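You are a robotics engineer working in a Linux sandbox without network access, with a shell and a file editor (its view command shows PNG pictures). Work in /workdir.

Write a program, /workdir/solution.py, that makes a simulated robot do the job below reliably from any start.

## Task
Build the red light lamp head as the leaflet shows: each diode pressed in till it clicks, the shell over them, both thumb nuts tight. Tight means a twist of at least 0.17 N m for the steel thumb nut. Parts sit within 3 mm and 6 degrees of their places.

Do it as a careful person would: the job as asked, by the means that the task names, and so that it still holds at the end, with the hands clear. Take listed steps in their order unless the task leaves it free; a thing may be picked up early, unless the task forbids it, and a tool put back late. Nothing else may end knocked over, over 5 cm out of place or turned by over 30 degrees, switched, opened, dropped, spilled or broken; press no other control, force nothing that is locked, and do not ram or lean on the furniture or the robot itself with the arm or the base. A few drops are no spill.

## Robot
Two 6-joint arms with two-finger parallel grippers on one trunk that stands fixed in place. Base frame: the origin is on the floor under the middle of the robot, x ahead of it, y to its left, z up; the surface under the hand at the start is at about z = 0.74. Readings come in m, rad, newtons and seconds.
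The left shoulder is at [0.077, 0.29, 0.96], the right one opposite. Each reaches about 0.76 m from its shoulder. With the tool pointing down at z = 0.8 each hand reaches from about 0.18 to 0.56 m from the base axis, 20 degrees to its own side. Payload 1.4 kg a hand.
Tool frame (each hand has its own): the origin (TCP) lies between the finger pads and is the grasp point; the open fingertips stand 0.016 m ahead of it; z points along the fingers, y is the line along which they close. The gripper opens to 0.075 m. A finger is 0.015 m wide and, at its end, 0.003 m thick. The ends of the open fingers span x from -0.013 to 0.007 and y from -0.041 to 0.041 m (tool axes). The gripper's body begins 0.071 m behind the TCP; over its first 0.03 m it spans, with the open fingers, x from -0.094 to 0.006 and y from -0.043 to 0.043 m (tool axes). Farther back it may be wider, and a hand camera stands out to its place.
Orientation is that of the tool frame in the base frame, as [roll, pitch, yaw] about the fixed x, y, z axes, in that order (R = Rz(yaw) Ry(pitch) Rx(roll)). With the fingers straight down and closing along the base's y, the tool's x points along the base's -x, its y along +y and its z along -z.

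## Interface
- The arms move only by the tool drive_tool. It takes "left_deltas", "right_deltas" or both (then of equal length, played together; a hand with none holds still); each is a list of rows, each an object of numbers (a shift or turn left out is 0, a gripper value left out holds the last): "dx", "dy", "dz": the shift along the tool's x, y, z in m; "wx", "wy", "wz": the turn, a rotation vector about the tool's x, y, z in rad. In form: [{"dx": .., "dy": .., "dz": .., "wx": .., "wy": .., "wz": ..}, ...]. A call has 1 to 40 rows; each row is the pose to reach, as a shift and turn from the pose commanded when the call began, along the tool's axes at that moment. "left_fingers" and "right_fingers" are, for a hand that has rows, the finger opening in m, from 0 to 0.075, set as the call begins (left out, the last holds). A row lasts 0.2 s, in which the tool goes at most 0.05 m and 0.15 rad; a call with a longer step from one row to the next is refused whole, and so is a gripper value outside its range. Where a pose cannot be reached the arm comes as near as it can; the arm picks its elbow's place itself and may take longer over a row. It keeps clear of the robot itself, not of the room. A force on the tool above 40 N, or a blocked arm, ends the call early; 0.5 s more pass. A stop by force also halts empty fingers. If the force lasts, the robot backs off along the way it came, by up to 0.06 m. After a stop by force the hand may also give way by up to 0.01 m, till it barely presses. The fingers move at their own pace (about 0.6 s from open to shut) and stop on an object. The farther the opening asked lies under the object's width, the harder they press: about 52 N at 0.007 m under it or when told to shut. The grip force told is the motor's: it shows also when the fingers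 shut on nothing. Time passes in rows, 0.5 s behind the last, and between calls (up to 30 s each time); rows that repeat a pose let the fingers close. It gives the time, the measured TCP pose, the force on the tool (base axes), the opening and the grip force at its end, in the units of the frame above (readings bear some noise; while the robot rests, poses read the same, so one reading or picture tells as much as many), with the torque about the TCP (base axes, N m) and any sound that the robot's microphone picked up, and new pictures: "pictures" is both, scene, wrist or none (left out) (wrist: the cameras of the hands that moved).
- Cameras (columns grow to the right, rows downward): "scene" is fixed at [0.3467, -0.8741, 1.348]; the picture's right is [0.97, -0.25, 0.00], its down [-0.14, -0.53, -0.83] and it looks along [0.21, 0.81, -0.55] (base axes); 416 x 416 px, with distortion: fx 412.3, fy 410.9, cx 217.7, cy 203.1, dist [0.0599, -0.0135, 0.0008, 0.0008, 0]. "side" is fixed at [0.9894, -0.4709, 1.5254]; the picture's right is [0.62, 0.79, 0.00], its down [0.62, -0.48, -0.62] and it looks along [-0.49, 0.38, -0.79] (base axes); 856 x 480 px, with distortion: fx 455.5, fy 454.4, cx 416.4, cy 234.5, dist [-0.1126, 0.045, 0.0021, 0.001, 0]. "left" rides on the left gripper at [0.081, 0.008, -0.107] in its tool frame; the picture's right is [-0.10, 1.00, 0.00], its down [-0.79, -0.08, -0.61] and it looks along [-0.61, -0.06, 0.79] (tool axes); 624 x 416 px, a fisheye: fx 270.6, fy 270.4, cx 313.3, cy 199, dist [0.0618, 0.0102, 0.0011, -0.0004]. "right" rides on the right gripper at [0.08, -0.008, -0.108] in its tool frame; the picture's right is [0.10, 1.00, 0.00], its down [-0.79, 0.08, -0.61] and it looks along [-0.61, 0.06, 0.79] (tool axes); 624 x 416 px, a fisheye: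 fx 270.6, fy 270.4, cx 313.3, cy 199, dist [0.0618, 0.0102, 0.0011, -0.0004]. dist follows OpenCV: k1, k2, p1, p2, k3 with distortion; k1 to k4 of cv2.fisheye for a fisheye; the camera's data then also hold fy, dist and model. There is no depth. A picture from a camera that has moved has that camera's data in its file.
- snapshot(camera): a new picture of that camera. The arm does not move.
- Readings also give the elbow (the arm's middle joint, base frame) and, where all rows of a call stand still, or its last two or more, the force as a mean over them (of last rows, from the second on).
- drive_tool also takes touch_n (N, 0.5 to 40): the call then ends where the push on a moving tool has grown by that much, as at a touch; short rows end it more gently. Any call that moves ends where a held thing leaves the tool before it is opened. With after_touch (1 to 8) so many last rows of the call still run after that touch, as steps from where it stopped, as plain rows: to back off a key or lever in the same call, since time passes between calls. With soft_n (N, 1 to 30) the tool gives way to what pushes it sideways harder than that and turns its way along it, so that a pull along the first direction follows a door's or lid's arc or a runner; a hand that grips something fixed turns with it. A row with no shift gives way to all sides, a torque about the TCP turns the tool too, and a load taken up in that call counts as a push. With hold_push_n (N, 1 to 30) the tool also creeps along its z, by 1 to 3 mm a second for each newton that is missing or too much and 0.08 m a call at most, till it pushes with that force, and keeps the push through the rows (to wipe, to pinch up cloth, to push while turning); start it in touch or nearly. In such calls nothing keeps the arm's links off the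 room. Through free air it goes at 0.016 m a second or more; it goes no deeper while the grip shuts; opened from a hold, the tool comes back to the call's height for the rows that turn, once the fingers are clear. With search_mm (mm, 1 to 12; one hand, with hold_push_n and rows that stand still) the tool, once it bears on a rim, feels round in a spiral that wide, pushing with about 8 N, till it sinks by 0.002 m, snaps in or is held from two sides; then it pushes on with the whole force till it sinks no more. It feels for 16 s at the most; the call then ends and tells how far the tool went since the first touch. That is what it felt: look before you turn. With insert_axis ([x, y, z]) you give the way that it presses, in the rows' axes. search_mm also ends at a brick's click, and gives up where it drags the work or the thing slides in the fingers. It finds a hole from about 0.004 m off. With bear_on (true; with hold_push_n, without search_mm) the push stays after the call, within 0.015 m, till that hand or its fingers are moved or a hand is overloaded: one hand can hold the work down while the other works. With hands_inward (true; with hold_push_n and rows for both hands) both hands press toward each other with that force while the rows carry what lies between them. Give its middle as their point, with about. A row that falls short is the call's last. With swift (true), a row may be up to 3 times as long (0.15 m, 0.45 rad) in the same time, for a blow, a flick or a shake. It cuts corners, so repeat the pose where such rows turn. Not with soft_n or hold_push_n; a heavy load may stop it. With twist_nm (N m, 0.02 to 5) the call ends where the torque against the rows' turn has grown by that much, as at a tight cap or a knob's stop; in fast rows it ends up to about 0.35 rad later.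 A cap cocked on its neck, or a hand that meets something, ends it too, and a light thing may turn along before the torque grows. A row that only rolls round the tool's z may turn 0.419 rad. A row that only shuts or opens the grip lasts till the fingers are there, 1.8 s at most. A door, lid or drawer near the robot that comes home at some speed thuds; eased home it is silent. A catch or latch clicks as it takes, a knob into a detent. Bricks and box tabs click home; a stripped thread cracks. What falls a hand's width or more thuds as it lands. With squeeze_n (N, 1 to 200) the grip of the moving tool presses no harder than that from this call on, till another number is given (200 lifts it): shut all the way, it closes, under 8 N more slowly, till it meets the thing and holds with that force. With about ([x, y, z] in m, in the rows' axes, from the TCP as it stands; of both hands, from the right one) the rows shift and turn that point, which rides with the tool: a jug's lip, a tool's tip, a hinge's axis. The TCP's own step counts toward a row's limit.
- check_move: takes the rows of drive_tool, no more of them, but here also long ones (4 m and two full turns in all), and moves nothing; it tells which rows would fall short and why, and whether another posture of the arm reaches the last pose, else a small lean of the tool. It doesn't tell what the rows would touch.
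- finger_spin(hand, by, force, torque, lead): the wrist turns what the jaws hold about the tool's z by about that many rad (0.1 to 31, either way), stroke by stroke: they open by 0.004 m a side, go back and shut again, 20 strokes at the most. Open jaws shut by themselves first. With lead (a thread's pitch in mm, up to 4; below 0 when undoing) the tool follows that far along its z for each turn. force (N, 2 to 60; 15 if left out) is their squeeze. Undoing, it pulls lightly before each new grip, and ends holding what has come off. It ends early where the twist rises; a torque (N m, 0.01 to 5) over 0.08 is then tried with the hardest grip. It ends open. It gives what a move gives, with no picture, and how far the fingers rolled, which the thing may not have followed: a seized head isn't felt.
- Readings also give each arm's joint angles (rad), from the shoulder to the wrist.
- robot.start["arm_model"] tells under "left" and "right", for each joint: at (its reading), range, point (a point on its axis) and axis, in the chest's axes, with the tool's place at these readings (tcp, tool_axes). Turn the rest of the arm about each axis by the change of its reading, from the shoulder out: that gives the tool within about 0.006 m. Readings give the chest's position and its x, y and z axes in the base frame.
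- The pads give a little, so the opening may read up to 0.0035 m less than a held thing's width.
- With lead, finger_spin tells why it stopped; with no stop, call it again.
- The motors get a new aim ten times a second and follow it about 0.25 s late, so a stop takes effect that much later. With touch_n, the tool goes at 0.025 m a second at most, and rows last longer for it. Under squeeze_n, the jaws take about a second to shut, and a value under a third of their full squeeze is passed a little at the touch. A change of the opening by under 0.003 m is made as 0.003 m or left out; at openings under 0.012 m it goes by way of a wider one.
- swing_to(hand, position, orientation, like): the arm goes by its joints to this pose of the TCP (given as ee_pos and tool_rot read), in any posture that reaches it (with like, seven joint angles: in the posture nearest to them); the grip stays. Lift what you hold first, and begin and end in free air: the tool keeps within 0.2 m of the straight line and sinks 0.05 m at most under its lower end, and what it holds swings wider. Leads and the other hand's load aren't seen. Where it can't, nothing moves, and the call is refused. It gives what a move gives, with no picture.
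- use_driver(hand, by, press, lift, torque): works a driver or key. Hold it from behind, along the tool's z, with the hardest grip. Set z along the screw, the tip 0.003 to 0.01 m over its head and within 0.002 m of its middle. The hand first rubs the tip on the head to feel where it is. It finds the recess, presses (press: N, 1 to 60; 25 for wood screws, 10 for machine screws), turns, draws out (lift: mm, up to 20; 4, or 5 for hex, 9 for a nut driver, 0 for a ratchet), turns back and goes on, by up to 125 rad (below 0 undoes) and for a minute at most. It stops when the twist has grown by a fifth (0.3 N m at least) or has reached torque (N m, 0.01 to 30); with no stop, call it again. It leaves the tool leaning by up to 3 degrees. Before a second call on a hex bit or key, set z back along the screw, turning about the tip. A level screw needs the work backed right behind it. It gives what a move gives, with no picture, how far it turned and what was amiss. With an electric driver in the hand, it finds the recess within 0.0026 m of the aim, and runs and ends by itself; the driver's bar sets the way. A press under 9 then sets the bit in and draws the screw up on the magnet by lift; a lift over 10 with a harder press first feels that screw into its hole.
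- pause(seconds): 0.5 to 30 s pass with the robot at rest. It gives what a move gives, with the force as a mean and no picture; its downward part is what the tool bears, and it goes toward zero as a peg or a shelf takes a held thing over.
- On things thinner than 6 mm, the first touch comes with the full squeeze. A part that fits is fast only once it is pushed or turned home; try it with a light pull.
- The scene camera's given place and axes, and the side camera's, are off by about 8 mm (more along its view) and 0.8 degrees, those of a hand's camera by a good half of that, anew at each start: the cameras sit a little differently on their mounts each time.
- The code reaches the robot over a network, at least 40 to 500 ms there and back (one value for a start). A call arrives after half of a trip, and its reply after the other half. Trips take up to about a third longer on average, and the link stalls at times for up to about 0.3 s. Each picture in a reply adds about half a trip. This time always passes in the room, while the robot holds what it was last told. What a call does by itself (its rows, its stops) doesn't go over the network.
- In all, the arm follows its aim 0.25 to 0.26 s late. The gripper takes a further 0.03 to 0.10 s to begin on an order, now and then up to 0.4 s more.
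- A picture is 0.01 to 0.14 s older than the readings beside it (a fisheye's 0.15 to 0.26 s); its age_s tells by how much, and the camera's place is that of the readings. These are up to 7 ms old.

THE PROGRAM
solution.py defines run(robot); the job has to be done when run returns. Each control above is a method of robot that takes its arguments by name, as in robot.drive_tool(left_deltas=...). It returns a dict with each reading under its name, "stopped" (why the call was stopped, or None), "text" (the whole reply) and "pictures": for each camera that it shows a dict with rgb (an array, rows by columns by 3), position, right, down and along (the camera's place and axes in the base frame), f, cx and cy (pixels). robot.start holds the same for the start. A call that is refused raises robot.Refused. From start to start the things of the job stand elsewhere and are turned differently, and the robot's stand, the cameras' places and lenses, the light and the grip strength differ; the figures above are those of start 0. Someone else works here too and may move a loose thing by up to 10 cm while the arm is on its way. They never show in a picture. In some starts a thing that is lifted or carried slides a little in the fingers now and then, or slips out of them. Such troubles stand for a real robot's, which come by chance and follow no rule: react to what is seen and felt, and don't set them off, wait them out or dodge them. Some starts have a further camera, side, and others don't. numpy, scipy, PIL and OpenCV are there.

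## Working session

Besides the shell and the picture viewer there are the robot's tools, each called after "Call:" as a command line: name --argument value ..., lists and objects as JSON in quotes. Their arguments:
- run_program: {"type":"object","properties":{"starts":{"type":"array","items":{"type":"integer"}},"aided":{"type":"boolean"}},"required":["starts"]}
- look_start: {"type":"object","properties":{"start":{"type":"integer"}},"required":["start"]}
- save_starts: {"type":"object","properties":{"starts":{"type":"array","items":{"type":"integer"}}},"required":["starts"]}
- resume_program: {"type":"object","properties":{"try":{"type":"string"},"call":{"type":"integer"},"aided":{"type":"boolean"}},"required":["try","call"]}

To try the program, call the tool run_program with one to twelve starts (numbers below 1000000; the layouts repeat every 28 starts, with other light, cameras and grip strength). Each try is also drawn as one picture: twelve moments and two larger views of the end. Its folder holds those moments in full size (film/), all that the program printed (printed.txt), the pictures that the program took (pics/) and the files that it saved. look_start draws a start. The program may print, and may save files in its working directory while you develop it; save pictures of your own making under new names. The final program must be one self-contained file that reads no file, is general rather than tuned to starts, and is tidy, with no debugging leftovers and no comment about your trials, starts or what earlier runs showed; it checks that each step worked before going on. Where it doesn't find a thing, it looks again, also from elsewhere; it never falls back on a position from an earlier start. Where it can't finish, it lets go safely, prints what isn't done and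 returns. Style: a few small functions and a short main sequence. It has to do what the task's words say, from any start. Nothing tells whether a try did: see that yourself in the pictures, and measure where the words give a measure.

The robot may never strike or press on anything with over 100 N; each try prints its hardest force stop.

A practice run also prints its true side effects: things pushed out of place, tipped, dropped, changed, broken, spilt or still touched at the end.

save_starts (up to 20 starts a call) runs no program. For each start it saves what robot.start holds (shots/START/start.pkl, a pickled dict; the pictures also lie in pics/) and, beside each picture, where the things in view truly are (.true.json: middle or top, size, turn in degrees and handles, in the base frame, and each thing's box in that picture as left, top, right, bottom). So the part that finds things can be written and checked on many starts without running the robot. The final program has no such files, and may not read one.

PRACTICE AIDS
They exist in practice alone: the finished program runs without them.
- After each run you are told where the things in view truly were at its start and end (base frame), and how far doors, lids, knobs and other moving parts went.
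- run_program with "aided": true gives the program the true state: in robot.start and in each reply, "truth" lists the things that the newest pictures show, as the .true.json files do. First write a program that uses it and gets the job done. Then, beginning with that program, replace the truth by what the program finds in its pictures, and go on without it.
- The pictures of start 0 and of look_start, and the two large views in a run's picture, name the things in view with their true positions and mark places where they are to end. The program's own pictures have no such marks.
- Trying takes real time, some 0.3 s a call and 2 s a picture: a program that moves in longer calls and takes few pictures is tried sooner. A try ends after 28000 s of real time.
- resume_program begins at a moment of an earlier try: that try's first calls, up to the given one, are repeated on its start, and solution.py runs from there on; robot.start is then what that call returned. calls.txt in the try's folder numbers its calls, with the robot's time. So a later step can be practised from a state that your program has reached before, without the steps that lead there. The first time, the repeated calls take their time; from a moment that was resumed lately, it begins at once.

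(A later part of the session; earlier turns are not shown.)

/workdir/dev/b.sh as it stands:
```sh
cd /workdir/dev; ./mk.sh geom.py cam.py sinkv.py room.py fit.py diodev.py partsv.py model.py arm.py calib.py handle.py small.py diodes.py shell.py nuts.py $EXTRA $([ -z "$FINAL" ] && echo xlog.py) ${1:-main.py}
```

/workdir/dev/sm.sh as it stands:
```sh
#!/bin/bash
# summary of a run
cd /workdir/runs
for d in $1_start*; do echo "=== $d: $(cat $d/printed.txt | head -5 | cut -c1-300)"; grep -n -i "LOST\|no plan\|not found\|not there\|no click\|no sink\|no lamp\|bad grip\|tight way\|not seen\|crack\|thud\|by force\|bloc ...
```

```bash
cd /workdir/dev && cat sinkv.py fit.py diodev.py; cat mk.sh; cat mock.py
```

```text
from cam import *

# ---------------------------------------------------------------- the heat sink in pictures

BOARD_TOP, BOARD_THICK, BOARD_HALF = 0.0275, 0.008, np.array([0.095, 0.028])
SOCKETS = np.array([[(i - 1.5) * 0.033, (j - 0.5) * 0.027, BOARD_TOP] for i in range(4) for j in range(2)])


def ring_score(image, step):
    x = np.arange(-round(0.011 / step), round(0.011 / step) + 1) * step
    r = np.hypot(*np.meshgrid(x, x))
    band = lambda mid: np.exp(-((r - mid) / 0.001) ** 2) / np.exp(-((r - mid) / 0.001) ** 2).sum()
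    return cv2.filter2D(image[..., 0] - image[..., 2], -1, band(0.007) - 0.6 * band(0.0098) - 0.4 * band(0.0043))


def greenness(rgb):
    return (rgb[..., 1] - rgb[..., 0]) / (rgb[..., 1] + rgb[..., 0] + 20)


def green(rgb):
    return np.clip((greenness(rgb) + 0.03) * 10, 0, 1) * (rgb[..., 1] > rgb[..., 2])


def match_sink(view, S):
    """Slides and turns the board's pattern over the picture; gives the best place near S."""
    step, best = 0.001, (-np.inf, S)
    image, seen = view.map(plane(S, BOARD_TOP, (0.135, 0.075), step))
    green = np.where(seen, np.clip((greenness(image) + 0.06) * 12, -1, 1), 0).astype(np.float32)
    rings = np.clip(cv2.dilate(ring_score(image, step), np.ones((3, 3))) / 40, 0, 1).astype(np.float32)
    X, Y = np.meshgrid(np.arange(-105, 106) * step, np.arange(-45, 46) * step)
    for R in turn(rad(np.arange(-8, 9, 2))):
        u, v = X * R[0, 0] + Y * R[1, 0], X * R[0, 1] + Y * R[1, 1]
        board = ((abs(u) < BOARD_HALF[0]) & (abs(v) < BOARD_HALF[1])).astype(np.float32)
        score = cv2.matchTemplate(green, board / board.sum(), cv2.TM_CCORR)
        for x, y, _ in np.round(SOCKETS @ R.T / step).astype(int):
            score += rings[45 + y:106 + y, 105 + x:166 + x] / 12
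        y, x = np.unravel_index(score.argmax(), score.shape)
        if score[y, x] > best[0]:
            best = score[y, x], S @ pose([(x - 30) * step, (y - 30) * step, 0], R)
    return best[1]


def sink_marks(view, S, empty, span):
    """Model points of rings and board edges, the pixels where they show, and the pixel directions they fix."""
    step = 0.0005
    score, n = ring_score(view.map(plane(S, BOARD_TOP, (0.07, 0.035), step))[0], step), round(span / step)
    marks = []
    for c in SOCKETS[empty]:
        x0, y0 = np.round((c[:2] + [0.07, 0.035]) / step).astype(int)
        patch = score[y0 - n:y0 + n + 1, x0 - n:x0 + n + 1]
        y, x = np.unravel_index(patch.argmax(), patch.shape)
        if not (0 < x < 2 * n and 0 < y < 2 * n):
            continue
        at = np.array([(x0 - n + peak(patch[y])) * step - 0.07, (y0 - n + peak(patch[:, x])) * step - 0.035, BOARD_TOP])
        rgb = view.sample(view.pixels(apply(S, at + [circle(24, 0.007), circle(24, 0.0098)])))
        gold = rgb[..., 0] - rgb[..., 2]
        lead = gold[0] - gold[1]
        if np.median(lead) > 15 and lead.min() > 0.35 * np.median(lead):
            marks += [(c, view.pixels(apply(S, at)), d, 0.15) for d in np.eye(2)]
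    eye, offsets = apply(inv(S), view.eye), np.arange(-span - 0.002, span + 0.00201, 0.00025)
    for axis, sign in ((0, 1), (0, -1), (1, 1), (1, -1)):
        out, along = sign * np.eye(3)[axis], np.eye(3)[1 - axis]
        beyond = sign * eye[axis] - BOARD_HALF[axis]
        if abs(beyond) < 0.01:
            continue
        base = out * BOARD_HALF[axis] + UP * (BOARD_TOP - BOARD_THICK * (beyond > 0))
        points = base + np.linspace(-0.92, 0.92, (8, 24)[axis])[:, None] * along * BOARD_HALF[1 - axis]
        uv, tangent = view.pixels(apply(S, points)), view.pixels(apply(S, points + along * 0.001))
        normal = unit(tangent - uv) @ [[0, 1], [-1, 0]]
        normal *= np.sign(np.sum(normal * (view.pixels(apply(S, points + out * 0.001)) - uv), -1))[:, None]
        scale = view.f[0] / np.linalg.norm(points - eye, axis=1)
        lines = uv[:, None] + (scale[:, None] * offsets)[..., None] * normal[:, None]
        rgb = view.sample(lines)
        slope = cv2.GaussianBlur(rgb[..., 0], (0, 1), 1.5)
        slope = slope[:, 2:] - slope[:, :-2]
        k = peak(slope[:, 6:-6])
        for i, at in enumerate(k + 7):
            inner, outer = rgb[i, int(at) - 6], rgb[i, min(int(at) + 7, len(offsets) - 1)]
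            if greenness(inner) > -0.03 and greenness(inner) - greenness(outer) > 0.1 and outer[0] - inner[0] > 20 and inner.sum() > 20:
                marks.append((points[i], uv[i] + normal[i] * scale[i] * (offsets[0] + at * 0.00025), normal[i], 0.6))
    return [np.array(m) for m in zip(*(mark for mark in marks if view.shows(mark[1][None])[0]))]


def track_sink(view, S, empty=slice(None), slack=(0.01, 0.01, 0.01, 0.03, 0.03, 0.03), rings=4):
    """The sink's pose as this picture shows it, with the weight (root information) of that finding, or None."""
    S = match_sink(view, S)
    x = np.zeros(6)
    for span in (0.004, 0.002, 0.0015):
        marks = sink_marks(view, S @ twist(x), empty, span)
        if not marks or len(marks[0]) < 12:
            return None
        P, uv, normal, sigma = marks
        miss = lambda x: np.r_[np.sum((view.pixels(apply(S @ twist(x), P)) - uv) * normal, -1) / sigma, x / slack]
        x, left, J = gauss_newton(miss, x, 5, 2)
    good = abs(left[:-6]) < 3
    if good.sum() < 20 or good.mean() < 0.7 or np.sum(good & (sigma < 0.3)) < 2 * rings:
        return None
    J = J[:-6]
    return S @ twist(x), np.linalg.cholesky(J.T @ J + 1e-3 * np.eye(6)).T
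from room import *

# ---------------------------------------------------------------- fitting a thing's outline to pictures

# What may change in a fit: shifts along and turns about the base's x, y, z.
FREE, LEVEL, ON_TABLE = np.array([(1, 1, 1, 1, 1, 1), (1, 1, 1, 0, 0, 1), (1, 1, 0, 0, 0, 1)])
UPRIGHT, SLIDING, FIXED = np.array([(1, 1, 1, 0, 0, 0), (1, 1, 0, 0, 0, 0), (0, 0, 0, 0, 0, 0)])


def outline(view, P, count):
    """Points along the outline of a convex body as the view shows it, their pixels and the outward normals there."""
    local = (P - view.eye) @ view.T[:3, :3]
    hull = P[cv2.convexHull((local[:, :2] / np.maximum(local[:, 2:], 0.01)).astype(np.float32), returnPoints=False)[:, 0]]
    sides = np.roll(hull, -1, 0) - hull
    ends = np.cumsum(norm(np.cross(sides, unit(hull - view.eye))))
    at = np.interp((np.arange(count) + 0.5) / count * ends[-1], np.r_[0, ends], np.arange(len(ends) + 1))
    k = at.astype(int)
    Q = hull[k] + sides[k] * (at - k)[:, None]
    uv = view.pixels(Q)
    return Q, uv, unit(view.pixels(Q + 0.001 * sides[k]) - uv) @ [[0, -1], [1, 0]]


def find_edges(view, uv, normal, span, shade):
    """How far out from these pixels a shade falls most steeply, and how plainly (0 to 1)."""
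    offsets = np.arange(-round(span * 2) - 3, round(span * 2) + 4) / 2
    lines = uv[:, None] + offsets[:, None] * normal[:, None]
    rgb = view.sample(lines)
    inner, outer = (rgb[:, :-5] + rgb[:, 1:-4]) / 2, (rgb[:, 5:] + rgb[:, 4:-1]) / 2
    fall = shade(inner - outer)
    k = peak(fall * np.exp(-0.5 * ((offsets[2:-3] + 0.25) / (span + 1)) ** 2))
    plain = np.take_along_axis(fall / (20 + (inner + outer).mean(-1) / 2), k.round().astype(int)[:, None], 1)[:, 0]
    return offsets[2] + 0.25 + k / 2, np.clip(plain * 2.5, 0, 1) * view.shows(lines).all(1)


def fit_outline(views, parts, T, free, spans, slides=0):
    """Moves a thing onto its outlines in the views, each of which may have slid by some pixels.

    Each part is a convex body: its points, the shade that is high inside it, and how many edge points to seek.
    The spans tell in mm how far each round seeks the edges. Gives the match (0 to 1), the pose and the slides.
    """
    slides = np.zeros((len(views), 2)) + slides
    prior = np.diag(1 / np.r_[[3.] * 3, [0.15] * 3, [1.2] * slides.size] ** 2)
    for span in spans:
        rows = []
        for k, view in enumerate(views):
            for points, shade, count in parts:
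                Q, uv, normal = outline(view, apply(T, points), count)
                found, plain = find_edges(view, uv + slides[k], normal, span * MM * view.f[0] / norm(Q.mean(0) - view.eye), shade)
                slope = np.einsum('inj,nj->ni', view.pixels(Q + 0.01 * MM * np.eye(3)[:, None]) - uv, normal) * 100
                rows.append(np.c_[found + normal @ slides[k], plain, view.shows(uv), np.c_[slope, np.cross(Q - T[:3, 3], slope) / MM] * free,
                                  np.kron(np.eye(len(views))[k], normal)])
        rows = np.vstack(rows)
        miss, plain, seen, J, left = *rows.T[:3], rows[:, 3:], rows[:, 0]
        for soft in (span, span / 2, 0.6):
            weight = plain / (1 + (left / soft) ** 2)
            x = np.linalg.solve(J.T * weight @ J + prior, J.T * weight @ miss)
            left = miss - J @ x
        T, slides = pose(T[:3, 3] + x[:3] * MM, rot(x[3:6]) @ T[:3, :3]), x[6:].reshape(-1, 2)
    return plain @ np.exp(-(left / 0.8) ** 2) / max(seen.sum(), min(0.7 * len(seen) / len(views), 60)), T, slides


def align(view, parts, T, free=FIXED):
    """How well a thing shows in a view near its pose, and that pose shifted to just where the view shows it."""
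    match, T, slides = fit_outline([view], parts, T, free, (4, 3, 2, 1.5))
    steps = np.diag([1, 1, 0.6]) * MM
    return match, shifted(T, np.linalg.lstsq((view.pixels(T[:3, 3] + steps) - view.pixels(T[:3, 3])).T, slides[0], rcond=None)[0] @ steps)


def track(view, parts, T):
    """Like align, for a large thing that may have slid and turned on the table."""
    starts = T, fit_outline([view], parts, T, ON_TABLE, (10, 7, 5))[1]
    return max((align(view, parts, start, LEVEL) for start in starts), key=lambda f: f[0])
from fit import *

# ---------------------------------------------------------------- diodes in pictures

# A diode's frame lies in the middle of its length, with z from the pin to the lens.
HEAD = np.concatenate([circle(24, r * MM, z * MM) for z, r in ((-5.4, 7.85), (8.2, 7.85), (10.2, 6.7), (11.8, 4.3), (12.5, 1))])
BALL = np.concatenate([circle(16, np.cos(a), np.sin(a)) for a in np.linspace(-1.4, 1.4, 9)]) * 0.009
HEAD_MIDDLE, HALF_LENGTH, RADIUS = 0.003, 0.0125, 0.008
SHADES = {'red': lambda rgb: (rgb[..., 0] - 1.6 * rgb[..., 1]) / 1.5, 'black': lambda rgb: -(rgb[..., 0] + rgb[..., 1]) / 2}


def diode_pose(head, axis):
    """The pose of a diode with the middle of its head at a point."""
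    x = unit(np.cross(axis, [0.01, 0.02, 1]))
    return pose(head - axis * HEAD_MIDDLE, np.stack([x, np.cross(axis, x), axis], -1))


def head_parts(colour):
    return [(HEAD, SHADES[colour], 40)]


def pin_evidence(views, T):
    """Above zero where gold shows at the pin's place, below where the pin should be in plain view and is not."""
    pin = apply(T, np.r_[circle(6, 1.5 * MM, -8 * MM), circle(6, 1.2 * MM, -10.5 * MM)])
    votes = []
    for view in views:
        rgb, seen = view.map(pin)
        gold = np.clip(((rgb[:, 1] - rgb[:, 2]) / (rgb.sum(1) + 30) - 0.12) * 20, -0.5, 1)
        sight = unit(view.eye - T[:3, 3]) @ T[:3, 2]
        votes.append(np.mean(gold * seen) * (sight < 0.6))
    return np.mean(votes)


def diode_starts(head, uneven):
    """The ways in which a diode may rest, with what is free in each."""
    starts = [(diode_pose(head, UP), UPRIGHT), (diode_pose(head, -UP), UPRIGHT)]
    if not uneven:
        return starts + [(diode_pose(np.r_[head[:2], TABLE + RADIUS], axis), LEVEL) for axis in circle(12)]
    return starts + [(diode_pose(head, axis), FREE) for axis in np.r_[circle(12), circle(8, 0.6, 0.8), circle(8, 0.8, -0.6)]]


def fit_diode(views, head, colour, uneven):
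    """How well the diode whose head is near a point matches the views, and its pose."""
    def fitted(T, free, spans, slides):
        match, T, slides = fit_outline(views, head_parts(colour), T, free, spans, slides)
        return match + 0.2 * pin_evidence(views, T) + 0.03 * (free is UPRIGHT), T, free, slides

    _, ball, slides = fit_outline(views, [(BALL, SHADES[colour], 40)], pose(head), UPRIGHT, (6, 5, 4))
    rough = sorted((fitted(T, free, (3, 2), slides) for T, free in diode_starts(ball[:3, 3], uneven)), key=lambda f: -f[0])
    match, T = max((fitted(T, free, (2, 1.5, 1.5, 1), slides) for _, T, free, slides in rough[:5]), key=lambda f: f[0])[:2]
    return match, diode_pose(apply(T, UP * HEAD_MIDDLE), UP if T[2, 2] > np.cos(rad(12)) else T[:3, 2])


def disc(radius):
    return cv2.getStructuringElement(cv2.MORPH_ELLIPSE, (2 * radius + 1,) * 2)


def peaks(score, least, apart):
    """Indices of the highest places of a map, best first, none within some cells of a better one."""
    score, found = score.copy(), []
    while score.max() > least and len(found) < 40:
        found.append(np.unravel_index(score.argmax(), score.shape))
        cv2.circle(score, tuple(map(int, found[-1][::-1])), apart, 0, -1)
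    return found


def can_rest(P, things):
    """Whether the head of a diode at rest can be at these points: low over the table, or on the sink's board."""
    sink = of_kind(things, 'sink')[0]
    on_board = (abs(apply(inv(sink.T), P)[..., :2]) < BOARD_HALF + 0.003).all(-1)
    return abs(P[..., 2] - TABLE - 0.016 - 0.024 * on_board) < 0.016


def spot_diodes(views, around, reach, things):
    """The places and colours of the dark or red lumps of a diode's size that the views show."""
    scores, reds, planes = [], [], [plane(on_table(*around), z, reach, 2 * MM) for z in (0.008, 0.013, 0.018, 0.022, 0.036, 0.042)]
    for P in planes:
        lumps, red, count = 0, 0, 0
        for view in views:
            rgb, seen = view.map(P)
            redness = np.clip((rgb[..., 0] - 1.8 * rgb[..., 1]) / 40, 0, 1)
            dark = cv2.medianBlur(0.5 * redness - np.log(rgb[..., 1] + 10), 3)
            lump = cv2.morphologyEx(dark, cv2.MORPH_OPEN, disc(2)) - cv2.morphologyEx(np.where(seen, dark, -5), cv2.MORPH_OPEN, disc(7))
            weight = cv2.erode(seen.astype(np.float32), disc(3)) * np.clip((0.4 - norm(P - view.eye)) / 0.1, 0, 1) * (unit(view.eye - P)[..., 2] > 0.45)
            lumps, red, count = lumps + np.clip(lump, 0, 1) * weight, red + redness * weight, count + weight
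        scores.append(cv2.GaussianBlur(lumps / (count + 0.2), (0, 0), 1.5) * can_rest(P, things))
        reds.append(cv2.GaussianBlur(red / (count + 0.01), (0, 0), 1.5))
    level = np.argmax(scores, 0)
    spots = [(planes[level[k]][k], 'red' if reds[level[k]][k] > 0.3 else 'black') for k in peaks(np.max(scores, 0), 0.33, 7)]
    others = of_kind(things, 'sink', 'shell', 'nut')
    return [(p, colour) for p, colour in spots if 0.18 < p[0] < LEAFLET_X and all(t.distance(p[None]) > 0.005 for t in others)]


def find_diodes(views, around, reach, things):
    """The loose diodes that the views show within reach of a place."""
    found, rests = [], of_kind(things, 'tray', 'dish', 'sink')
    for p, colour in spot_diodes(views, around, reach, things):
        showing = [view for view in views if view.map(p + circle(4, 0.008))[1].all() and norm(view.eye - p) < 0.4]
        if showing:
            found.append((*fit_diode(showing, p, colour, any(t.distance(p[None]) < 0.02 for t in rests)), colour, len(showing)))
    diodes = []
    for match, T, colour, count in sorted(found, key=lambda f: -f[0] - 0.1 * min(f[3], 3)):
        head = apply(T, UP * HEAD_MIDDLE)
        apart = all(t.distance(head[None]) > 0.004 for t in diodes + of_kind(things, 'sink'))
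        if match > (0.47 if count > 1 else 0.6) and can_rest(head, things) and apart:
            diodes.append(Thing('diode', T, colour, match))
    return diodes
#!/bin/bash
# mk.sh files... ; FINAL=1 strips the debugging lines
cd /workdir/dev
for f in "$@"; do grep -v '^from [a-z_]* import \*' $f | sed '/./,$!d'; echo; echo; done > /tmp/all.py
if [ -n "$FINAL" ]; then grep -v '#dbg' /tmp/all.py | sed -e :a -e '/^\n*$/{$d;N;ba' -e '}' > ../solution.py; else cp /tmp/all.py ../solution.py; fi
python3 -m py_compile ../solution.py && echo built $(wc -l < ../solution.py)
# runs ../solution.py on a kinematic stand-in, with the finding of things faked, to catch coding errors
import sys, os, pickle, numpy as np, time
sys.path.insert(0, '/workdir'); os.makedirs('/tmp/mock', exist_ok=True); start = pickle.load(open('/workdir/shots/0/start.pkl', 'rb')); os.chdir('/tmp/mock')
if os.path.exists('notes.txt'): os.remove('notes.txt')
import solution as S
from solution import *
ARMS = {}
class Robot:
    Refused = RuntimeError
    mz = 0
    def __init__(s): s.start, s.T, s.o, s.t, s.calls = start, {k: read_pose(start, k) for k in ('left', 'right')}, dict(left=.075, right=.075), 0, 0
    def reply(s, text=''):
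        r = dict(stopped=None, text=text, clock=s.t)
        for k in s.T: r.update({k + '_ee_pos': s.T[k][:3, 3], k + '_tool_rot': Rotation.from_matrix(s.T[k][:3, :3]).as_euler('xyz'), k + '_opening': s.o[k], k + '_ft_force': [0, 0, 0], k + '_moment': [0, 0, s.mz]})
        return r
    def snapshot(s, camera): return dict(pictures={camera: start['pictures'][camera]})
    def drive_tool(s, **kw):
        k = 'left' if 'left_deltas' in kw else 'right'; rows = np.array([list(r.values()) for r in kw[k + '_deltas']]); text = ''
        W = [np.eye(4)] + [twist(r) for r in rows]; st = np.array([untwist(inv(a) @ b) for a, b in zip(W, W[1:])]); assert len(rows) <= 40 and norm(st[:, :3]).max() < .05 and norm(st[:, 3:]).max() < .16, st
        s.T[k] = s.T[k] @ twist(rows[-1]); s.t += .2 * len(rows) + .7; s.calls += 1
        if k + '_fingers' in kw: s.o[k] = kw[k + '_fingers'] or (ARMS[k].held.width if ARMS[k].held else .0246) - .0012
        if kw.get('touch_n') == 2: s.T[k] = shifted(s.T[k], UP * .008); ARMS[k].aim = s.T[k]; r = s.reply(); r['stopped'] = 'x'; return r
        s.steps = getattr(s, 'steps', 0) + (kw.get('hold_push_n', 0) >= 14 and 'search_mm' not in kw and abs(rows[-1][5]) > .1); s.steps *= 'search_mm' not in kw; s.mz = .3 * (s.steps > 17 and kw.get('hold_push_n', 0) >= 14)
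        if 'search_mm' in kw: s.T[k] = shifted(s.T[k], -UP * (.031 if 'insert_axis' in kw else .012)); text = 'heard: snap'
        return s.reply(text)
init = S.Arm.__init__
def spy(a, *x): init(a, *x); ARMS[a.side] = a
S.Arm.__init__ = spy
WORLD = [Thing('diode', diode_pose(np.array([.44 + .046 * (i // 2), .027 + .046 * (i % 2) + .09 * (i < 2), .762 - .014 * (i < 2)]), UP if i > 1 else np.array([1., 0, 0])), ('red', 'black')[i % 2]) for i in range(8)] + [Thing('nut', pose([.587, -.412, .751]), 'steel'), Thing('nut', pose([.485, -.2, .747]), 'steel')]
for w in WORLD: w.match = 1
def cal(arms, sink, find):
    if not sink.places: sink.T = on_table(.477, -.103, .26); sink.places = [1]
    for a in arms: a.park(); a.model.sightings = [1]
S.calibrate_arms, S.dump = cal, lambda **k: None
def resight(view, sink):
    sink.match = 1
    return sink.T
S.resight_sink = resight
S.find_tray = lambda v, kind, a: [Thing(kind, on_table(.545, .05) if kind == 'tray' else on_table(.55, -.37))]
S.find_shell = lambda v: [Thing('shell', pose([.55, -.342, .751]))]
def finder(kind):
    def f(v, a, r, things):
        if r[0] > .1: return [w for w in WORLD if w.kind == kind]
        out = [t for t in things if t.kind == kind and norm(t.at[:2] - a) < .045]
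        for t in out: t.T = pose(t.at) if t.T[2, 2] > .98 else t.T
        return out
    return f
S.find_diodes, S.find_nuts = finder('diode'), finder('nut')
S.track = lambda v, p, T: (1, T)
S.align, S.fit_shell, S.fit_outline = lambda v, p, T: (1, T), lambda v, T, p=0: (1, T), lambda v, p, T, *a: (1, T, 0)
R = Robot(); t0 = time.time(); S.run(R); print('time', R.t, 'calls', R.calls, 'cpu', time.time() - t0, 'pictures', len(getattr(S, 'VIEWS', [])))
```

```bash
cd /workdir/dev && timeout 500 python3 mock.py; ./b.sh
```

```text
built 1978
Traceback (most recent call last):
  File "/workdir/dev/mock.py", line 51, in <module>
    R = Robot(); t0 = time.time(); S.run(R); print('time', R.t, 'calls', R.calls, 'cpu', time.time() - t0, 'pictures', len(getattr(S, 'VIEWS', [])))
                                   ~~~~~^^^
  File "/workdir/solution.py", line 1840, in run
    prepare(robot, left, right, sink)
    ~~~~~~~^^^^^^^^^^^^^^^^^^^^^^^^^^
  File "/workdir/solution.py", line 1312, in prepare
    survey(nearer_arm(right, sink.at, 0.03), sink, alone=True)
    ~~~~~~^^^^^^^^^^^^^^^^^^^^^^^^^^^^^^^^^^^^^^^^^^^^^^^^^^^^
  File "/workdir/solution.py", line 1248, in survey
    things += find_nuts(views, (0.42, -0.09), (0.25, 0.48), things, 0.18 if sink.covered else 0.45)
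              ~~~~~~~~~^^^^^^^^^^^^^^^^^^^^^^^^^^^^^^^^^^^^^^^^^^^^^^^^^^^^^^^^^^^^^^^^^^^^^^^^^^^^
TypeError: finder.<locals>.f() takes 4 positional arguments but 5 were given
```

```bash
cd /workdir/dev && sed -i 's/def f(v, a, r, things):/def f(v, a, r, things, least=0):/' mock.py && FINAL=1 ./b.sh && timeout 500 python3 mock.py; ./b.sh
```

```text
built 1847
time 1319.0999999999922 calls 565 cpu 29.973227500915527 pictures 0
built 1978
```

Call:
run_program --starts '[100,101,102,103,104,105,106,107,108,109]' --aided false

```text
start 100: the program ran to its end; ended at 2184 s after 954 calls; force stops 0; side effects: none; picture: runs/040_start100/film.png
truly, at the start (base frame, m): lamp heat sink middle [0.455, -0.106, 0.767], turned -70.0 degrees; lamp shell middle [0.5, -0.292, 0.751], turned 0.0 degrees; red diode middle [0.379, 0.188, 0.748], turned 128.0 degrees; black diode middle [0.459, 0.047, 0.756], turned -5.0 degrees; black diode middle [0.496, 0.047, 0.755], turned -151.0 degrees; red diode middle [0.518, 0.077, 0.759], turned -90.0 degrees; red diode middle [0.406, 0.153, 0.752], turned -89.0 degrees; black diode middle [0.486, 0.184, 0.753], turned 100.0 degrees; black diode middle [0.564, 0.077, 0.759], turned -90.0 degrees; red diode middle [0.564, 0.123, 0.759], turned -90.0 degrees; steel thumb nut middle [0.593, -0.2, 0.747], turned -116.0 degrees; steel thumb nut middle [0.587, -0.362, 0.751], turned -42.0 degrees; diode tray middle [0.495, 0.1, 0.746], turned -90.0 degrees; shell tray middle [0.5, -0.32, 0.746], turned -90.0 degrees
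truly, at the end (base frame, m): lamp heat sink middle [0.32, -0.063, 0.767], turned 26.0 degrees; lamp shell middle [0.319, -0.063, 0.774], turned 26.0 degrees; red diode middle [0.299, -0.058, 0.773], turned 111.0 degrees; black diode middle [0.27, -0.073, 0.773], turned -133.0 degrees; black diode middle [0.329, -0.044, 0.773], turned 30.0 degrees; red diode middle [0.282, -0.097, 0.773], turned -70.0 degrees; red diode middle [0.358, -0.029, 0.773], turned 53.0 degrees; black diode middle [0.37, -0.053, 0.773], turned 158.0 degrees; black diode middle [0.311, -0.083, 0.773], turned -145.0 degrees; red diode middle [0.341, -0.068, 0.773], turned -176.0 degrees; steel thumb nut middle [0.25, -0.098, 0.788], turned 49.0 degrees; steel thumb nut middle [0.39, -0.029, 0.788], turned -152.0 degrees; shell tray middle [0.5, -0.32, 0.746], turned -90.0 degrees

start 101: the program ran to its end; ended at 1741 s after 894 calls; force stops 0; side effects: none; picture: runs/040_start101/film.png
truly, at the start (base frame, m): lamp heat sink middle [0.463, -0.047, 0.767], turned 25.0 degrees; lamp shell middle [0.501, -0.233, 0.751], turned -3.0 degrees; red diode middle [0.447, 0.238, 0.748], turned 76.0 degrees; black diode middle [0.396, 0.168, 0.756], turned 71.0 degrees; black diode middle [0.378, 0.23, 0.748], turned 38.0 degrees; red diode middle [0.54, 0.234, 0.748], turned 110.0 degrees; red diode middle [0.429, 0.097, 0.756], turned -58.0 degrees; black diode middle [0.485, 0.095, 0.755], turned 158.0 degrees; black diode middle [0.564, 0.127, 0.759], turned -90.0 degrees; red diode middle [0.564, 0.173, 0.759], turned -90.0 degrees; steel thumb nut middle [0.457, -0.305, 0.751], turned -93.0 degrees; steel thumb nut middle [0.537, -0.309, 0.751], turned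 -93.0 degrees; shell tray middle [0.499, -0.261, 0.746], turned -93.0 degrees
truly, at the end (base frame, m): lamp heat sink middle [0.329, -0.068, 0.767], turned 34.0 degrees; lamp shell middle [0.329, -0.067, 0.774], turned 34.0 degrees; red diode middle [0.35, -0.07, 0.773], turned 90.0 degrees; black diode middle [0.322, -0.088, 0.773], turned -140.0 degrees; black diode middle [0.377, -0.051, 0.773], turned -85.0 degrees; red diode middle [0.362, -0.029, 0.773], turned 104.0 degrees; red diode middle [0.295, -0.106, 0.773], turned -146.0 degrees; black diode middle [0.335, -0.047, 0.773], turned 42.0 degrees; black diode middle [0.28, -0.084, 0.773], turned 148.0 degrees; red diode middle [0.307, -0.066, 0.773], turned -107.0 degrees; steel thumb nut middle [0.264, -0.111, 0.788], turned 50.0 degrees; steel thumb nut middle [0.393, -0.024, 0.788], turned 3.0 degrees; shell tray middle [0.499, -0.261, 0.746], turned -93.0 degrees; diode tray middle [0.496, 0.15, 0.746], turned -90.0 degrees

start 102: the program ran to its end; ended at 1668 s after 882 calls; force stops 0; side effects: none; picture: runs/040_start102/film.png
truly, at the start (base frame, m): lamp heat sink middle [0.466, -0.136, 0.767], turned 15.0 degrees; lamp shell middle [0.5, -0.292, 0.751], turned 0.0 degrees; red diode middle [0.396, 0.055, 0.756], turned -81.0 degrees; black diode middle [0.501, 0.181, 0.748], turned -159.0 degrees; black diode middle [0.505, 0.047, 0.756], turned 2.0 degrees; red diode middle [0.443, 0.181, 0.748], turned -160.0 degrees; red diode middle [0.397, 0.191, 0.748], turned 164.0 degrees; black diode middle [0.373, 0.131, 0.748], turned -141.0 degrees; black diode middle [0.564, 0.077, 0.759], turned -90.0 degrees; red diode middle [0.564, 0.123, 0.759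], turned -90.0 degrees; steel thumb nut middle [0.425, -0.221, 0.747], turned 132.0 degrees; steel thumb nut middle [0.54, -0.366, 0.751], turned -90.0 degrees; diode tray middle [0.495, 0.1, 0.746], turned -90.0 degrees; shell tray middle [0.5, -0.32, 0.746], turned -90.0 degrees
truly, at the end (base frame, m): lamp heat sink middle [0.305, -0.022, 0.767], turned 80.0 degrees; lamp shell middle [0.305, -0.022, 0.774], turned 80.0 degrees; red diode middle [0.31, -0.073, 0.773], turned 92.0 degrees; black diode middle [0.327, 0.024, 0.773], turned 147.0 degrees; black diode middle [0.315, -0.041, 0.773], turned -10.0 degrees; red diode middle [0.321, -0.008, 0.773], turned 135.0 degrees; red diode middle [0.289, -0.036, 0.773], turned 106.0 degrees; black diode middle [0.283, -0.069, 0.773], turned -155.0 degrees; black diode middle [0.295, -0.004, 0.773], turned -175.0 degrees; red diode middle [0.301, 0.029, 0.773], turned 163.0 degrees; steel thumb nut middle [0.291, -0.099, 0.788], turned -169.0 degrees; steel thumb nut middle [0.319, 0.055, 0.788], turned 48.0 degrees; shell tray middle [0.5, -0.32, 0.746], turned -90.0 degrees

start 103: the program ran to its end; ended at 1958 s after 1082 calls; force stops 0; side effects: none; picture: runs/040_start103/film.png
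truly, at the start (base frame, m): lamp heat sink middle [0.479, 0.03, 0.767], turned 144.0 degrees; lamp shell middle [0.5, -0.192, 0.751], turned 0.0 degrees; red diode middle [0.498, 0.137, 0.752], turned 91.0 degrees; black diode middle [0.401, 0.178, 0.756], turned -152.0 degrees; black diode middle [0.514, 0.291, 0.748], turned -56.0 degrees; red diode middle [0.393, 0.281, 0.748], turned 167.0 degrees; red diode middle [0.532, 0.136, 0.752], turned -92.0 degrees; black diode middle [0.524, 0.213, 0.759], turned -91.0 degrees; black diode middle [0.569, 0.166, 0.759], turned -91.0 degrees; red diode middle [0.57, 0.212, 0.759], turned -91.0 degrees; steel thumb nut middle [0.409, -0.274, 0.751], turned -132.0 degrees; steel thumb nut middle [0.565, -0.255, 0.751], turned 142.0 degrees; diode tray middle [0.5, 0.191, 0.746], turned -91.0 degrees; shell tray middle [0.5, -0.22, 0.746], turned -90.0 degrees
truly, at the end (base frame, m): lamp heat sink middle [0.328, -0.026, 0.767], turned 39.0 degrees; lamp shell middle [0.328, -0.026, 0.774], turned 39.0 degrees; red diode middle [0.297, -0.068, 0.773], turned 95.0 degrees; black diode middle [0.375, -0.006, 0.773], turned 81.0 degrees; black diode middle [0.28, -0.047, 0.773], turned 148.0 degrees; red diode middle [0.358, 0.015, 0.773], turned 123.0 degrees; red diode middle [0.349, -0.027, 0.773], turned -130.0 degrees; black diode middle [0.332, -0.006, 0.773], turned 151.0 degrees; black diode middle [0.323, -0.047, 0.773], turned -119.0 degrees; red diode middle [0.306, -0.026, 0.773], turned 120.0 degrees; steel thumb nut middle [0.388, 0.022, 0.788], turned 108.0 degrees; steel thumb nut middle [0.267, -0.075, 0.788], turned -150.0 degrees; shell tray middle [0.5, -0.22, 0.746], turned -90.0 degrees; diode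 tray middle [0.5, 0.19, 0.746], turned -91.0 degrees

start 104: the program ran to its end; ended at 2023 s after 1063 calls; force stops 0; side effects: none; picture: runs/040_start104/film.png
truly, at the start (base frame, m): lamp heat sink middle [0.507, 0.045, 0.767], turned 29.0 degrees; lamp shell middle [0.55, -0.192, 0.751], turned 0.0 degrees; red diode middle [0.637, 0.29, 0.748], turned -45.0 degrees; black diode middle [0.543, 0.296, 0.748], turned 30.0 degrees; black diode middle [0.522, 0.223, 0.759], turned -90.0 degrees; red diode middle [0.549, 0.147, 0.756], turned -173.0 degrees; red diode middle [0.343, 0.18, 0.748], turned 146.0 degrees; black diode middle [0.479, 0.255, 0.755], turned 144.0 degrees; black diode middle [0.614, 0.177, 0.759], turned -90.0 degrees; red diode middle [0.614, 0.223, 0.759], turned -90.0 degrees; steel thumb nut middle [0.459, -0.265, 0.751], turned 55.0 degrees; steel thumb nut middle [0.567, -0.101, 0.747], turned -41.0 degrees; diode tray middle [0.545, 0.2, 0.746], turned -90.0 degrees; shell tray middle [0.55, -0.22, 0.746], turned -90.0 degrees
truly, at the end (base frame, m): lamp heat sink middle [0.323, -0.047, 0.767], turned 33.0 degrees; lamp shell middle [0.323, -0.047, 0.774], turned 32.0 degrees; red diode middle [0.357, -0.009, 0.773], turned -67.0 degrees; black diode middle [0.372, -0.032, 0.773], turned 90.0 degrees; black diode middle [0.274, -0.062, 0.773], turned -139.0 degrees; red diode middle [0.301, -0.045, 0.773], turned 98.0 degrees; red diode middle [0.288, -0.085, 0.773], turned 178.0 degrees; black diode middle [0.329, -0.027, 0.773], turned 115.0 degrees; black diode middle [0.316, -0.067, 0.773], turned -169.0 degrees; red diode middle [0.344, -0.049, 0.773], turned 160.0 degrees;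 steel thumb nut middle [0.257, -0.089, 0.788], turned -132.0 degrees; steel thumb nut middle [0.388, -0.005, 0.788], turned 41.0 degrees; shell tray middle [0.55, -0.22, 0.746], turned -90.0 degrees; diode tray middle [0.545, 0.2, 0.746], turned -90.0 degrees

start 105: the program ran to its end; ended at 1992 s after 963 calls; force stops 0; side effects: none; picture: runs/040_start105/film.png
truly, at the start (base frame, m): lamp heat sink middle [0.445, -0.043, 0.767], turned -89.0 degrees; lamp shell middle [0.503, -0.249, 0.751], turned -10.0 degrees; red diode middle [0.426, 0.173, 0.759], turned -90.0 degrees; black diode middle [0.376, 0.139, 0.751], turned -175.0 degrees; black diode middle [0.472, 0.252, 0.748], turned -152.0 degrees; red diode middle [0.403, 0.229, 0.748], turned -2.0 degrees; red diode middle [0.487, 0.205, 0.755], turned -22.0 degrees; black diode middle [0.536, 0.241, 0.748], turned 5.0 degrees; black diode middle [0.564, 0.127, 0.759], turned -90.0 degrees; red diode middle [0.564, 0.173, 0.759], turned -90.0 degrees; steel thumb nut middle [0.473, -0.31, 0.751], turned 99.0 degrees; steel thumb nut middle [0.578, -0.322, 0.751], turned -65.0 degrees; diode tray middle [0.495, 0.15, 0.746], turned -90.0 degrees; shell tray middle [0.498, -0.277, 0.746], turned -100.0 degrees
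truly, at the end (base frame, m): lamp heat sink middle [0.291, -0.02, 0.767], turned -124.0 degrees; lamp shell middle [0.29, -0.02, 0.774], turned 56.0 degrees; red diode middle [0.307, 0.029, 0.773], turned 4.0 degrees; black diode middle [0.33, 0.013, 0.773], turned 167.0 degrees; black diode middle [0.252, -0.054, 0.773], turned 115.0 degrees; red diode middle [0.311, -0.014, 0.773], turned 121.0 degrees; red diode middle [0.274, -0.069, 0.773], turned -37.0 degrees; black diode middle [0.289, 0.001, 0.773], turned 137.0 degrees; black diode middle [0.293, -0.041, 0.773], turned 169.0 degrees; red diode middle [0.27, -0.026, 0.773], turned 94.0 degrees; steel thumb nut middle [0.334, 0.045, 0.788], turned 139.0 degrees; steel thumb nut middle [0.247, -0.085, 0.788], turned 154.0 degrees; shell tray middle [0.498, -0.277, 0.746], turned -100.0 degrees; diode tray middle [0.495, 0.15, 0.746], turned -90.0 degrees

start 106: the program ran to its end; ended at 1865 s after 913 calls; force stops 0; side effects: none; picture: runs/040_start106/film.png
truly, at the start (base frame, m): lamp heat sink middle [0.436, -0.124, 0.767], turned -8.0 degrees; lamp shell middle [0.5, -0.292, 0.751], turned 0.0 degrees; red diode middle [0.436, 0.045, 0.755], turned 160.0 degrees; black diode middle [0.532, 0.046, 0.752], turned 88.0 degrees; black diode middle [0.467, 0.153, 0.756], turned 59.0 degrees; red diode middle [0.534, 0.191, 0.748], turned -107.0 degrees; red diode middle [0.375, 0.191, 0.748], turned -4.0 degrees; black diode middle [0.396, 0.081, 0.756], turned 57.0 degrees; black diode middle [0.564, 0.077, 0.759], turned -90.0 degrees; red diode middle [0.564, 0.123, 0.759], turned -90.0 degrees; steel thumb nut middle [0.443, -0.35, 0.751], turned -179.0 degrees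; steel thumb nut middle [0.531, -0.208, 0.747], turned 137.0 degrees; diode tray middle [0.495, 0.1, 0.746], turned -90.0 degrees; shell tray middle [0.5, -0.32, 0.746], turned -90.0 degrees; leaflet middle [0.759, -0.112, 0.873], turned -82.0 degrees
truly, at the end (base frame, m): lamp heat sink middle [0.297, -0.01, 0.767], turned 74.0 degrees; lamp shell middle [0.297, -0.01, 0.774], turned 74.0 degrees; red diode middle [0.297, -0.062, 0.773], turned 154.0 degrees; black diode middle [0.324, 0.034, 0.773], turned 86.0 degrees; black diode middle [0.289, 0.009, 0.773], turned 13.0 degrees; red diode middle [0.298, 0.041, 0.773], turned 107.0 degrees; red diode middle [0.28, -0.022, 0.773], turned 94.0 degrees; black diode middle [0.271, -0.054, 0.773], turned 127.0 degrees; black diode middle [0.306, -0.03, 0.773], turned -54.0 degrees; red diode middle [0.315, 0.002, 0.773], turned 142.0 degrees; steel thumb nut middle [0.318, 0.065, 0.788], turned -78.0 degrees; steel thumb nut middle [0.276, -0.085, 0.788], turned 143.0 degrees; shell tray middle [0.5, -0.32, 0.746], turned -90.0 degrees

start 107: the program ran to its end; ended at 1652 s after 856 calls; force stops 0; side effects: none; picture: runs/040_start107/film.png
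truly, at the start (base frame, m): lamp heat sink middle [0.498, -0.077, 0.767], turned -19.0 degrees; lamp shell middle [0.56, -0.245, 0.751], turned 175.0 degrees; red diode middle [0.446, 0.199, 0.754], turned -3.0 degrees; black diode middle [0.593, 0.097, 0.756], turned -11.0 degrees; black diode middle [0.59, 0.227, 0.748], turned 159.0 degrees; red diode middle [0.446, 0.141, 0.757], turned 4.0 degrees; red diode middle [0.524, 0.228, 0.748], turned 137.0 degrees; black diode middle [0.532, 0.097, 0.756], turned -22.0 degrees; black diode middle [0.614, 0.127, 0.759], turned -90.0 degrees; red diode middle [0.614, 0.173, 0.759], turned -90.0 degrees; steel thumb nut middle [0.537, -0.314, 0.751], turned -23.0 degrees; steel thumb nut middle [0.59, -0.316, 0.751], turned -90.0 degrees; diode tray middle [0.545, 0.15, 0.746], turned -90.0 degrees; shell tray middle [0.55, -0.27, 0.746], turned -90.0 degrees
truly, at the end (base frame, m): lamp heat sink middle [0.321, -0.062, 0.767], turned 34.0 degrees; lamp shell middle [0.322, -0.063, 0.774], turned -146.0 degrees; red diode middle [0.342, -0.064, 0.773], turned -64.0 degrees; black diode middle [0.315, -0.083, 0.773], turned 157.0 degrees; black diode middle [0.37, -0.046, 0.773], turned 13.0 degrees; red diode middle [0.288, -0.101, 0.773], turned 103.0 degrees; red diode middle [0.3, -0.06, 0.773], turned 119.0 degrees; black diode middle [0.273, -0.079, 0.773], turned -136.0 degrees; black diode middle [0.327, -0.042, 0.773], turned 89.0 degrees; red diode middle [0.355, -0.024, 0.773], turned 102.0 degrees; steel thumb nut middle [0.256, -0.106, 0.788], turned 52.0 degrees; steel thumb nut middle [0.386, -0.019, 0.788], turned 161.0 degrees; shell tray middle [0.55, -0.27, 0.746], turned -90.0 degrees

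start 108: the program ran to its end; ended at 1852 s after 931 calls; force stops 0; side effects: none; picture: runs/040_start108/film.png
truly, at the start (base frame, m): lamp heat sink middle [0.474, -0.106, 0.767], turned -131.0 degrees; lamp shell middle [0.5, -0.292, 0.751], turned 0.0 degrees; red diode middle [0.536, 0.186, 0.748], turned -13.0 degrees; black diode middle [0.435, 0.047, 0.756], turned -131.0 degrees; black diode middle [0.5, 0.047, 0.756], turned 58.0 degrees; red diode middle [0.406, 0.046, 0.752], turned -95.0 degrees; red diode middle [0.488, 0.153, 0.752], turned -90.0 degrees; black diode middle [0.448, 0.189, 0.748], turned -144.0 degrees; black diode middle [0.564, 0.077, 0.759], turned -90.0 degrees; red diode middle [0.564, 0.123, 0.759], turned -90.0 degrees; steel thumb nut middle [0.416, -0.36, 0.751], turned -92.0 degrees; steel thumb nut middle [0.567, -0.365, 0.751], turned 127.0 degrees; diode tray middle [0.495, 0.1, 0.746], turned -90.0 degrees; shell tray middle [0.5, -0.32, 0.746], turned -90.0 degrees
truly, at the end (base frame, m): lamp heat sink middle [0.297, -0.036, 0.767], turned -112.0 degrees; lamp shell middle [0.298, -0.035, 0.774], turned 68.0 degrees; red diode middle [0.291, -0.087, 0.773], turned -17.0 degrees; black diode middle [0.266, -0.077, 0.773], turned 165.0 degrees; black diode middle [0.29, -0.016, 0.773], turned 23.0 degrees; red diode middle [0.316, -0.026, 0.773], turned 127.0 degrees; red diode middle [0.303, 0.015, 0.773], turned 31.0 degrees; black diode middle [0.303, -0.056, 0.773], turned 169.0 degrees; black diode middle [0.328, 0.005, 0.773], turned -148.0 degrees; red diode middle [0.278, -0.046, 0.773], turned 137.0 degrees; steel thumb nut middle [0.268, -0.108, 0.788], turned -74.0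 degrees; steel thumb nut middle [0.326, 0.036, 0.788], turned -41.0 degrees; shell tray middle [0.5, -0.32, 0.746], turned -90.0 degrees

start 109: the program ran to its end; ended at 1962 s after 1066 calls; force stops 0; side effects: none; picture: runs/040_start109/film.png
truly, at the start (base frame, m): lamp heat sink middle [0.492, -0.127, 0.767], turned 20.0 degrees; lamp shell middle [0.5, -0.342, 0.751], turned 0.0 degrees; red diode middle [0.426, 0.073, 0.759], turned -90.0 degrees; black diode middle [0.531, 0.14, 0.748], turned 134.0 degrees; black diode middle [0.398, 0.145, 0.748], turned -46.0 degrees; red diode middle [0.396, 0.093, 0.756], turned 109.0 degrees; red diode middle [0.395, 0.0, 0.755], turned 26.0 degrees; black diode middle [0.508, -0.003, 0.756], turned -141.0 degrees; black diode middle [0.564, 0.027, 0.759], turned -90.0 degrees; red diode middle [0.564, 0.073, 0.759], turned -90.0 degrees; steel thumb nut middle [0.486, -0.408, 0.751], turned -54.0 degrees; steel thumb nut middle [0.595, -0.251, 0.747], turned -57.0 degrees; diode tray middle [0.495, 0.05, 0.746], turned -90.0 degrees; shell tray middle [0.5, -0.37, 0.746], turned -90.0 degrees
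truly, at the end (base frame, m): lamp heat sink middle [0.312, -0.015, 0.767], turned 71.0 degrees; lamp shell middle [0.313, -0.015, 0.774], turned 71.0 degrees; red diode middle [0.309, -0.067, 0.773], turned -99.0 degrees; black diode middle [0.305, 0.005, 0.773], turned 141.0 degrees; black diode middle [0.283, -0.058, 0.773], turned 1.0 degrees; red diode middle [0.294, -0.026, 0.773], turned -109.0 degrees; red diode middle [0.331, -0.004, 0.773], turned 115.0 degrees; black diode middle [0.341, 0.027, 0.773], turned 124.0 degrees; black diode middle [0.32, -0.035, 0.773], turned -41.0 degrees; red diode middle [0.316, 0.036, 0.773], turned 18.0 degrees; steel thumb nut middle [0.286, -0.089, 0.788], turned 18.0 degrees; steel thumb nut middle [0.338, 0.058, 0.788], turned 56.0 degrees; shell tray middle [0.5, -0.37, 0.746], turned -90.0 degrees
```

```bash
cd /workdir/dev; ./sm.sh 040 130; cd ../runs; for d in 040_start*; do echo $d $(grep -c snap $d/notes.txt) $(grep "step .* twist" $d/notes.txt | awk '$6>0.23{printf "%s@%s ",$6,$4}'); done; ls 040_start100 040_start100/film
```

```text
=== 040_start100: 
7:survey t=116|17:survey t=286|118:survey t=1034|119: not found [489.5 187.7 754.4]|125:survey t=1123|156:DONE shell real 1916|215:DONE nut real 2751|221: not there|276:DONE nut real 3453|
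=== 040_start101: 
7:survey t=98|17:survey t=241|139:DONE shell real 1545|203:DONE nut real 2269|259:DONE nut real 2930|
=== 040_start102: 
6:survey t=103|17:survey t=245|135:DONE shell real 1543|194:DONE nut real 2204|250:DONE nut real 2876|
=== 040_start103: 
7:survey t=115|18:survey t=281|147:DONE shell real 1622|234:DONE nut real 2707|296:DONE nut real 3451|
=== 040_start104: 
6:survey t=109|16:survey t=271|139:DONE shell real 1521|201:DONE nut real 2234|301:DONE nut real 3307|
=== 040_start105: 
7:survey t=109|17:survey t=262|144:DONE shell real 1627|200:DONE nut real 2361|208: not found [ 582.1 -328.2 751. ]|214:survey t=1570|277:DONE nut real 3248|
=== 040_start106: 
7:survey t=108|17:survey t=260|145:DONE shell real 1656|207:DONE nut real 2428|268:DONE nut real 3130|
=== 040_start107: 
7:survey t=104|17:survey t=247|126:DONE shell real 1397|190:DONE nut real 2143|247:DONE nut real 2856|
=== 040_start108: 
5:survey t=110|15:survey t=255|17: no plan left|18: no plan right|52: no plan left|53: no plan right|60: no plan left|61: no plan right|62: nudged [ 1. -0.1 0. ] [-10.5 1.5 2. ] tilt 0 [-3.1 1.5 3.6]|152:DONE shell real 1661|212:DONE nut real 2390|270:DONE nut real 3071|
=== 040_start109: 
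6:survey t=99|16:survey t=242|40: not there|154:DONE shell real 1669|163: not there|227:DONE nut real 2390|313:DONE nut real 3354|
040_start100 8 0.30@37.7 0.46@37.9 0.34@37.9 0.37@38.3 0.40@38.2 0.44@38.4
040_start101 8 0.35@38.5 0.45@38.7 0.33@37.9 0.35@38.1 0.44@39.0 0.47@39.2
040_start102 8 0.24@38.3 0.39@38.5 0.24@37.9 0.24@38.1 0.40@38.6 0.27@38.8
040_start103 8 0.29@38.1 0.35@38.3 0.33@38.5 0.35@38.7 0.28@38.4 0.33@38.6
040_start104 8 0.25@37.9 0.40@38.1 0.24@37.9 0.51@38.1 0.28@38.3 0.39@38.6
040_start105 8 0.27@37.9 0.26@38.1 0.35@37.9 0.42@38.1 0.27@38.4 0.42@38.6
040_start106 8 0.24@38.3 0.46@38.5 0.28@38.1 0.38@38.3 0.30@38.6 0.46@38.8
040_start107 8 0.40@38.5 0.56@38.7 0.37@38.3 0.48@38.5 0.46@39.0 0.59@39.2
040_start108 8 0.28@37.9 0.36@38.1 0.27@38.1 0.34@38.3 0.44@38.2 0.48@38.4
040_start109 8 0.40@38.5 0.42@38.7 0.33@37.9 0.46@38.1 0.40@38.8 0.31@39.0
040_start100:
calls.txt
film
film.png
log.pkl
notes.txt
pics
printed.txt
solution.py

040_start100/film:
00_0s.png
01_48s.png
02_108s.png
03_199s.png
04_323s.png
05_512s.png
06_750s.png
07_929s.png
08_1150s.png
09_1500s.png
10_1860s.png
11_2184s.png
```

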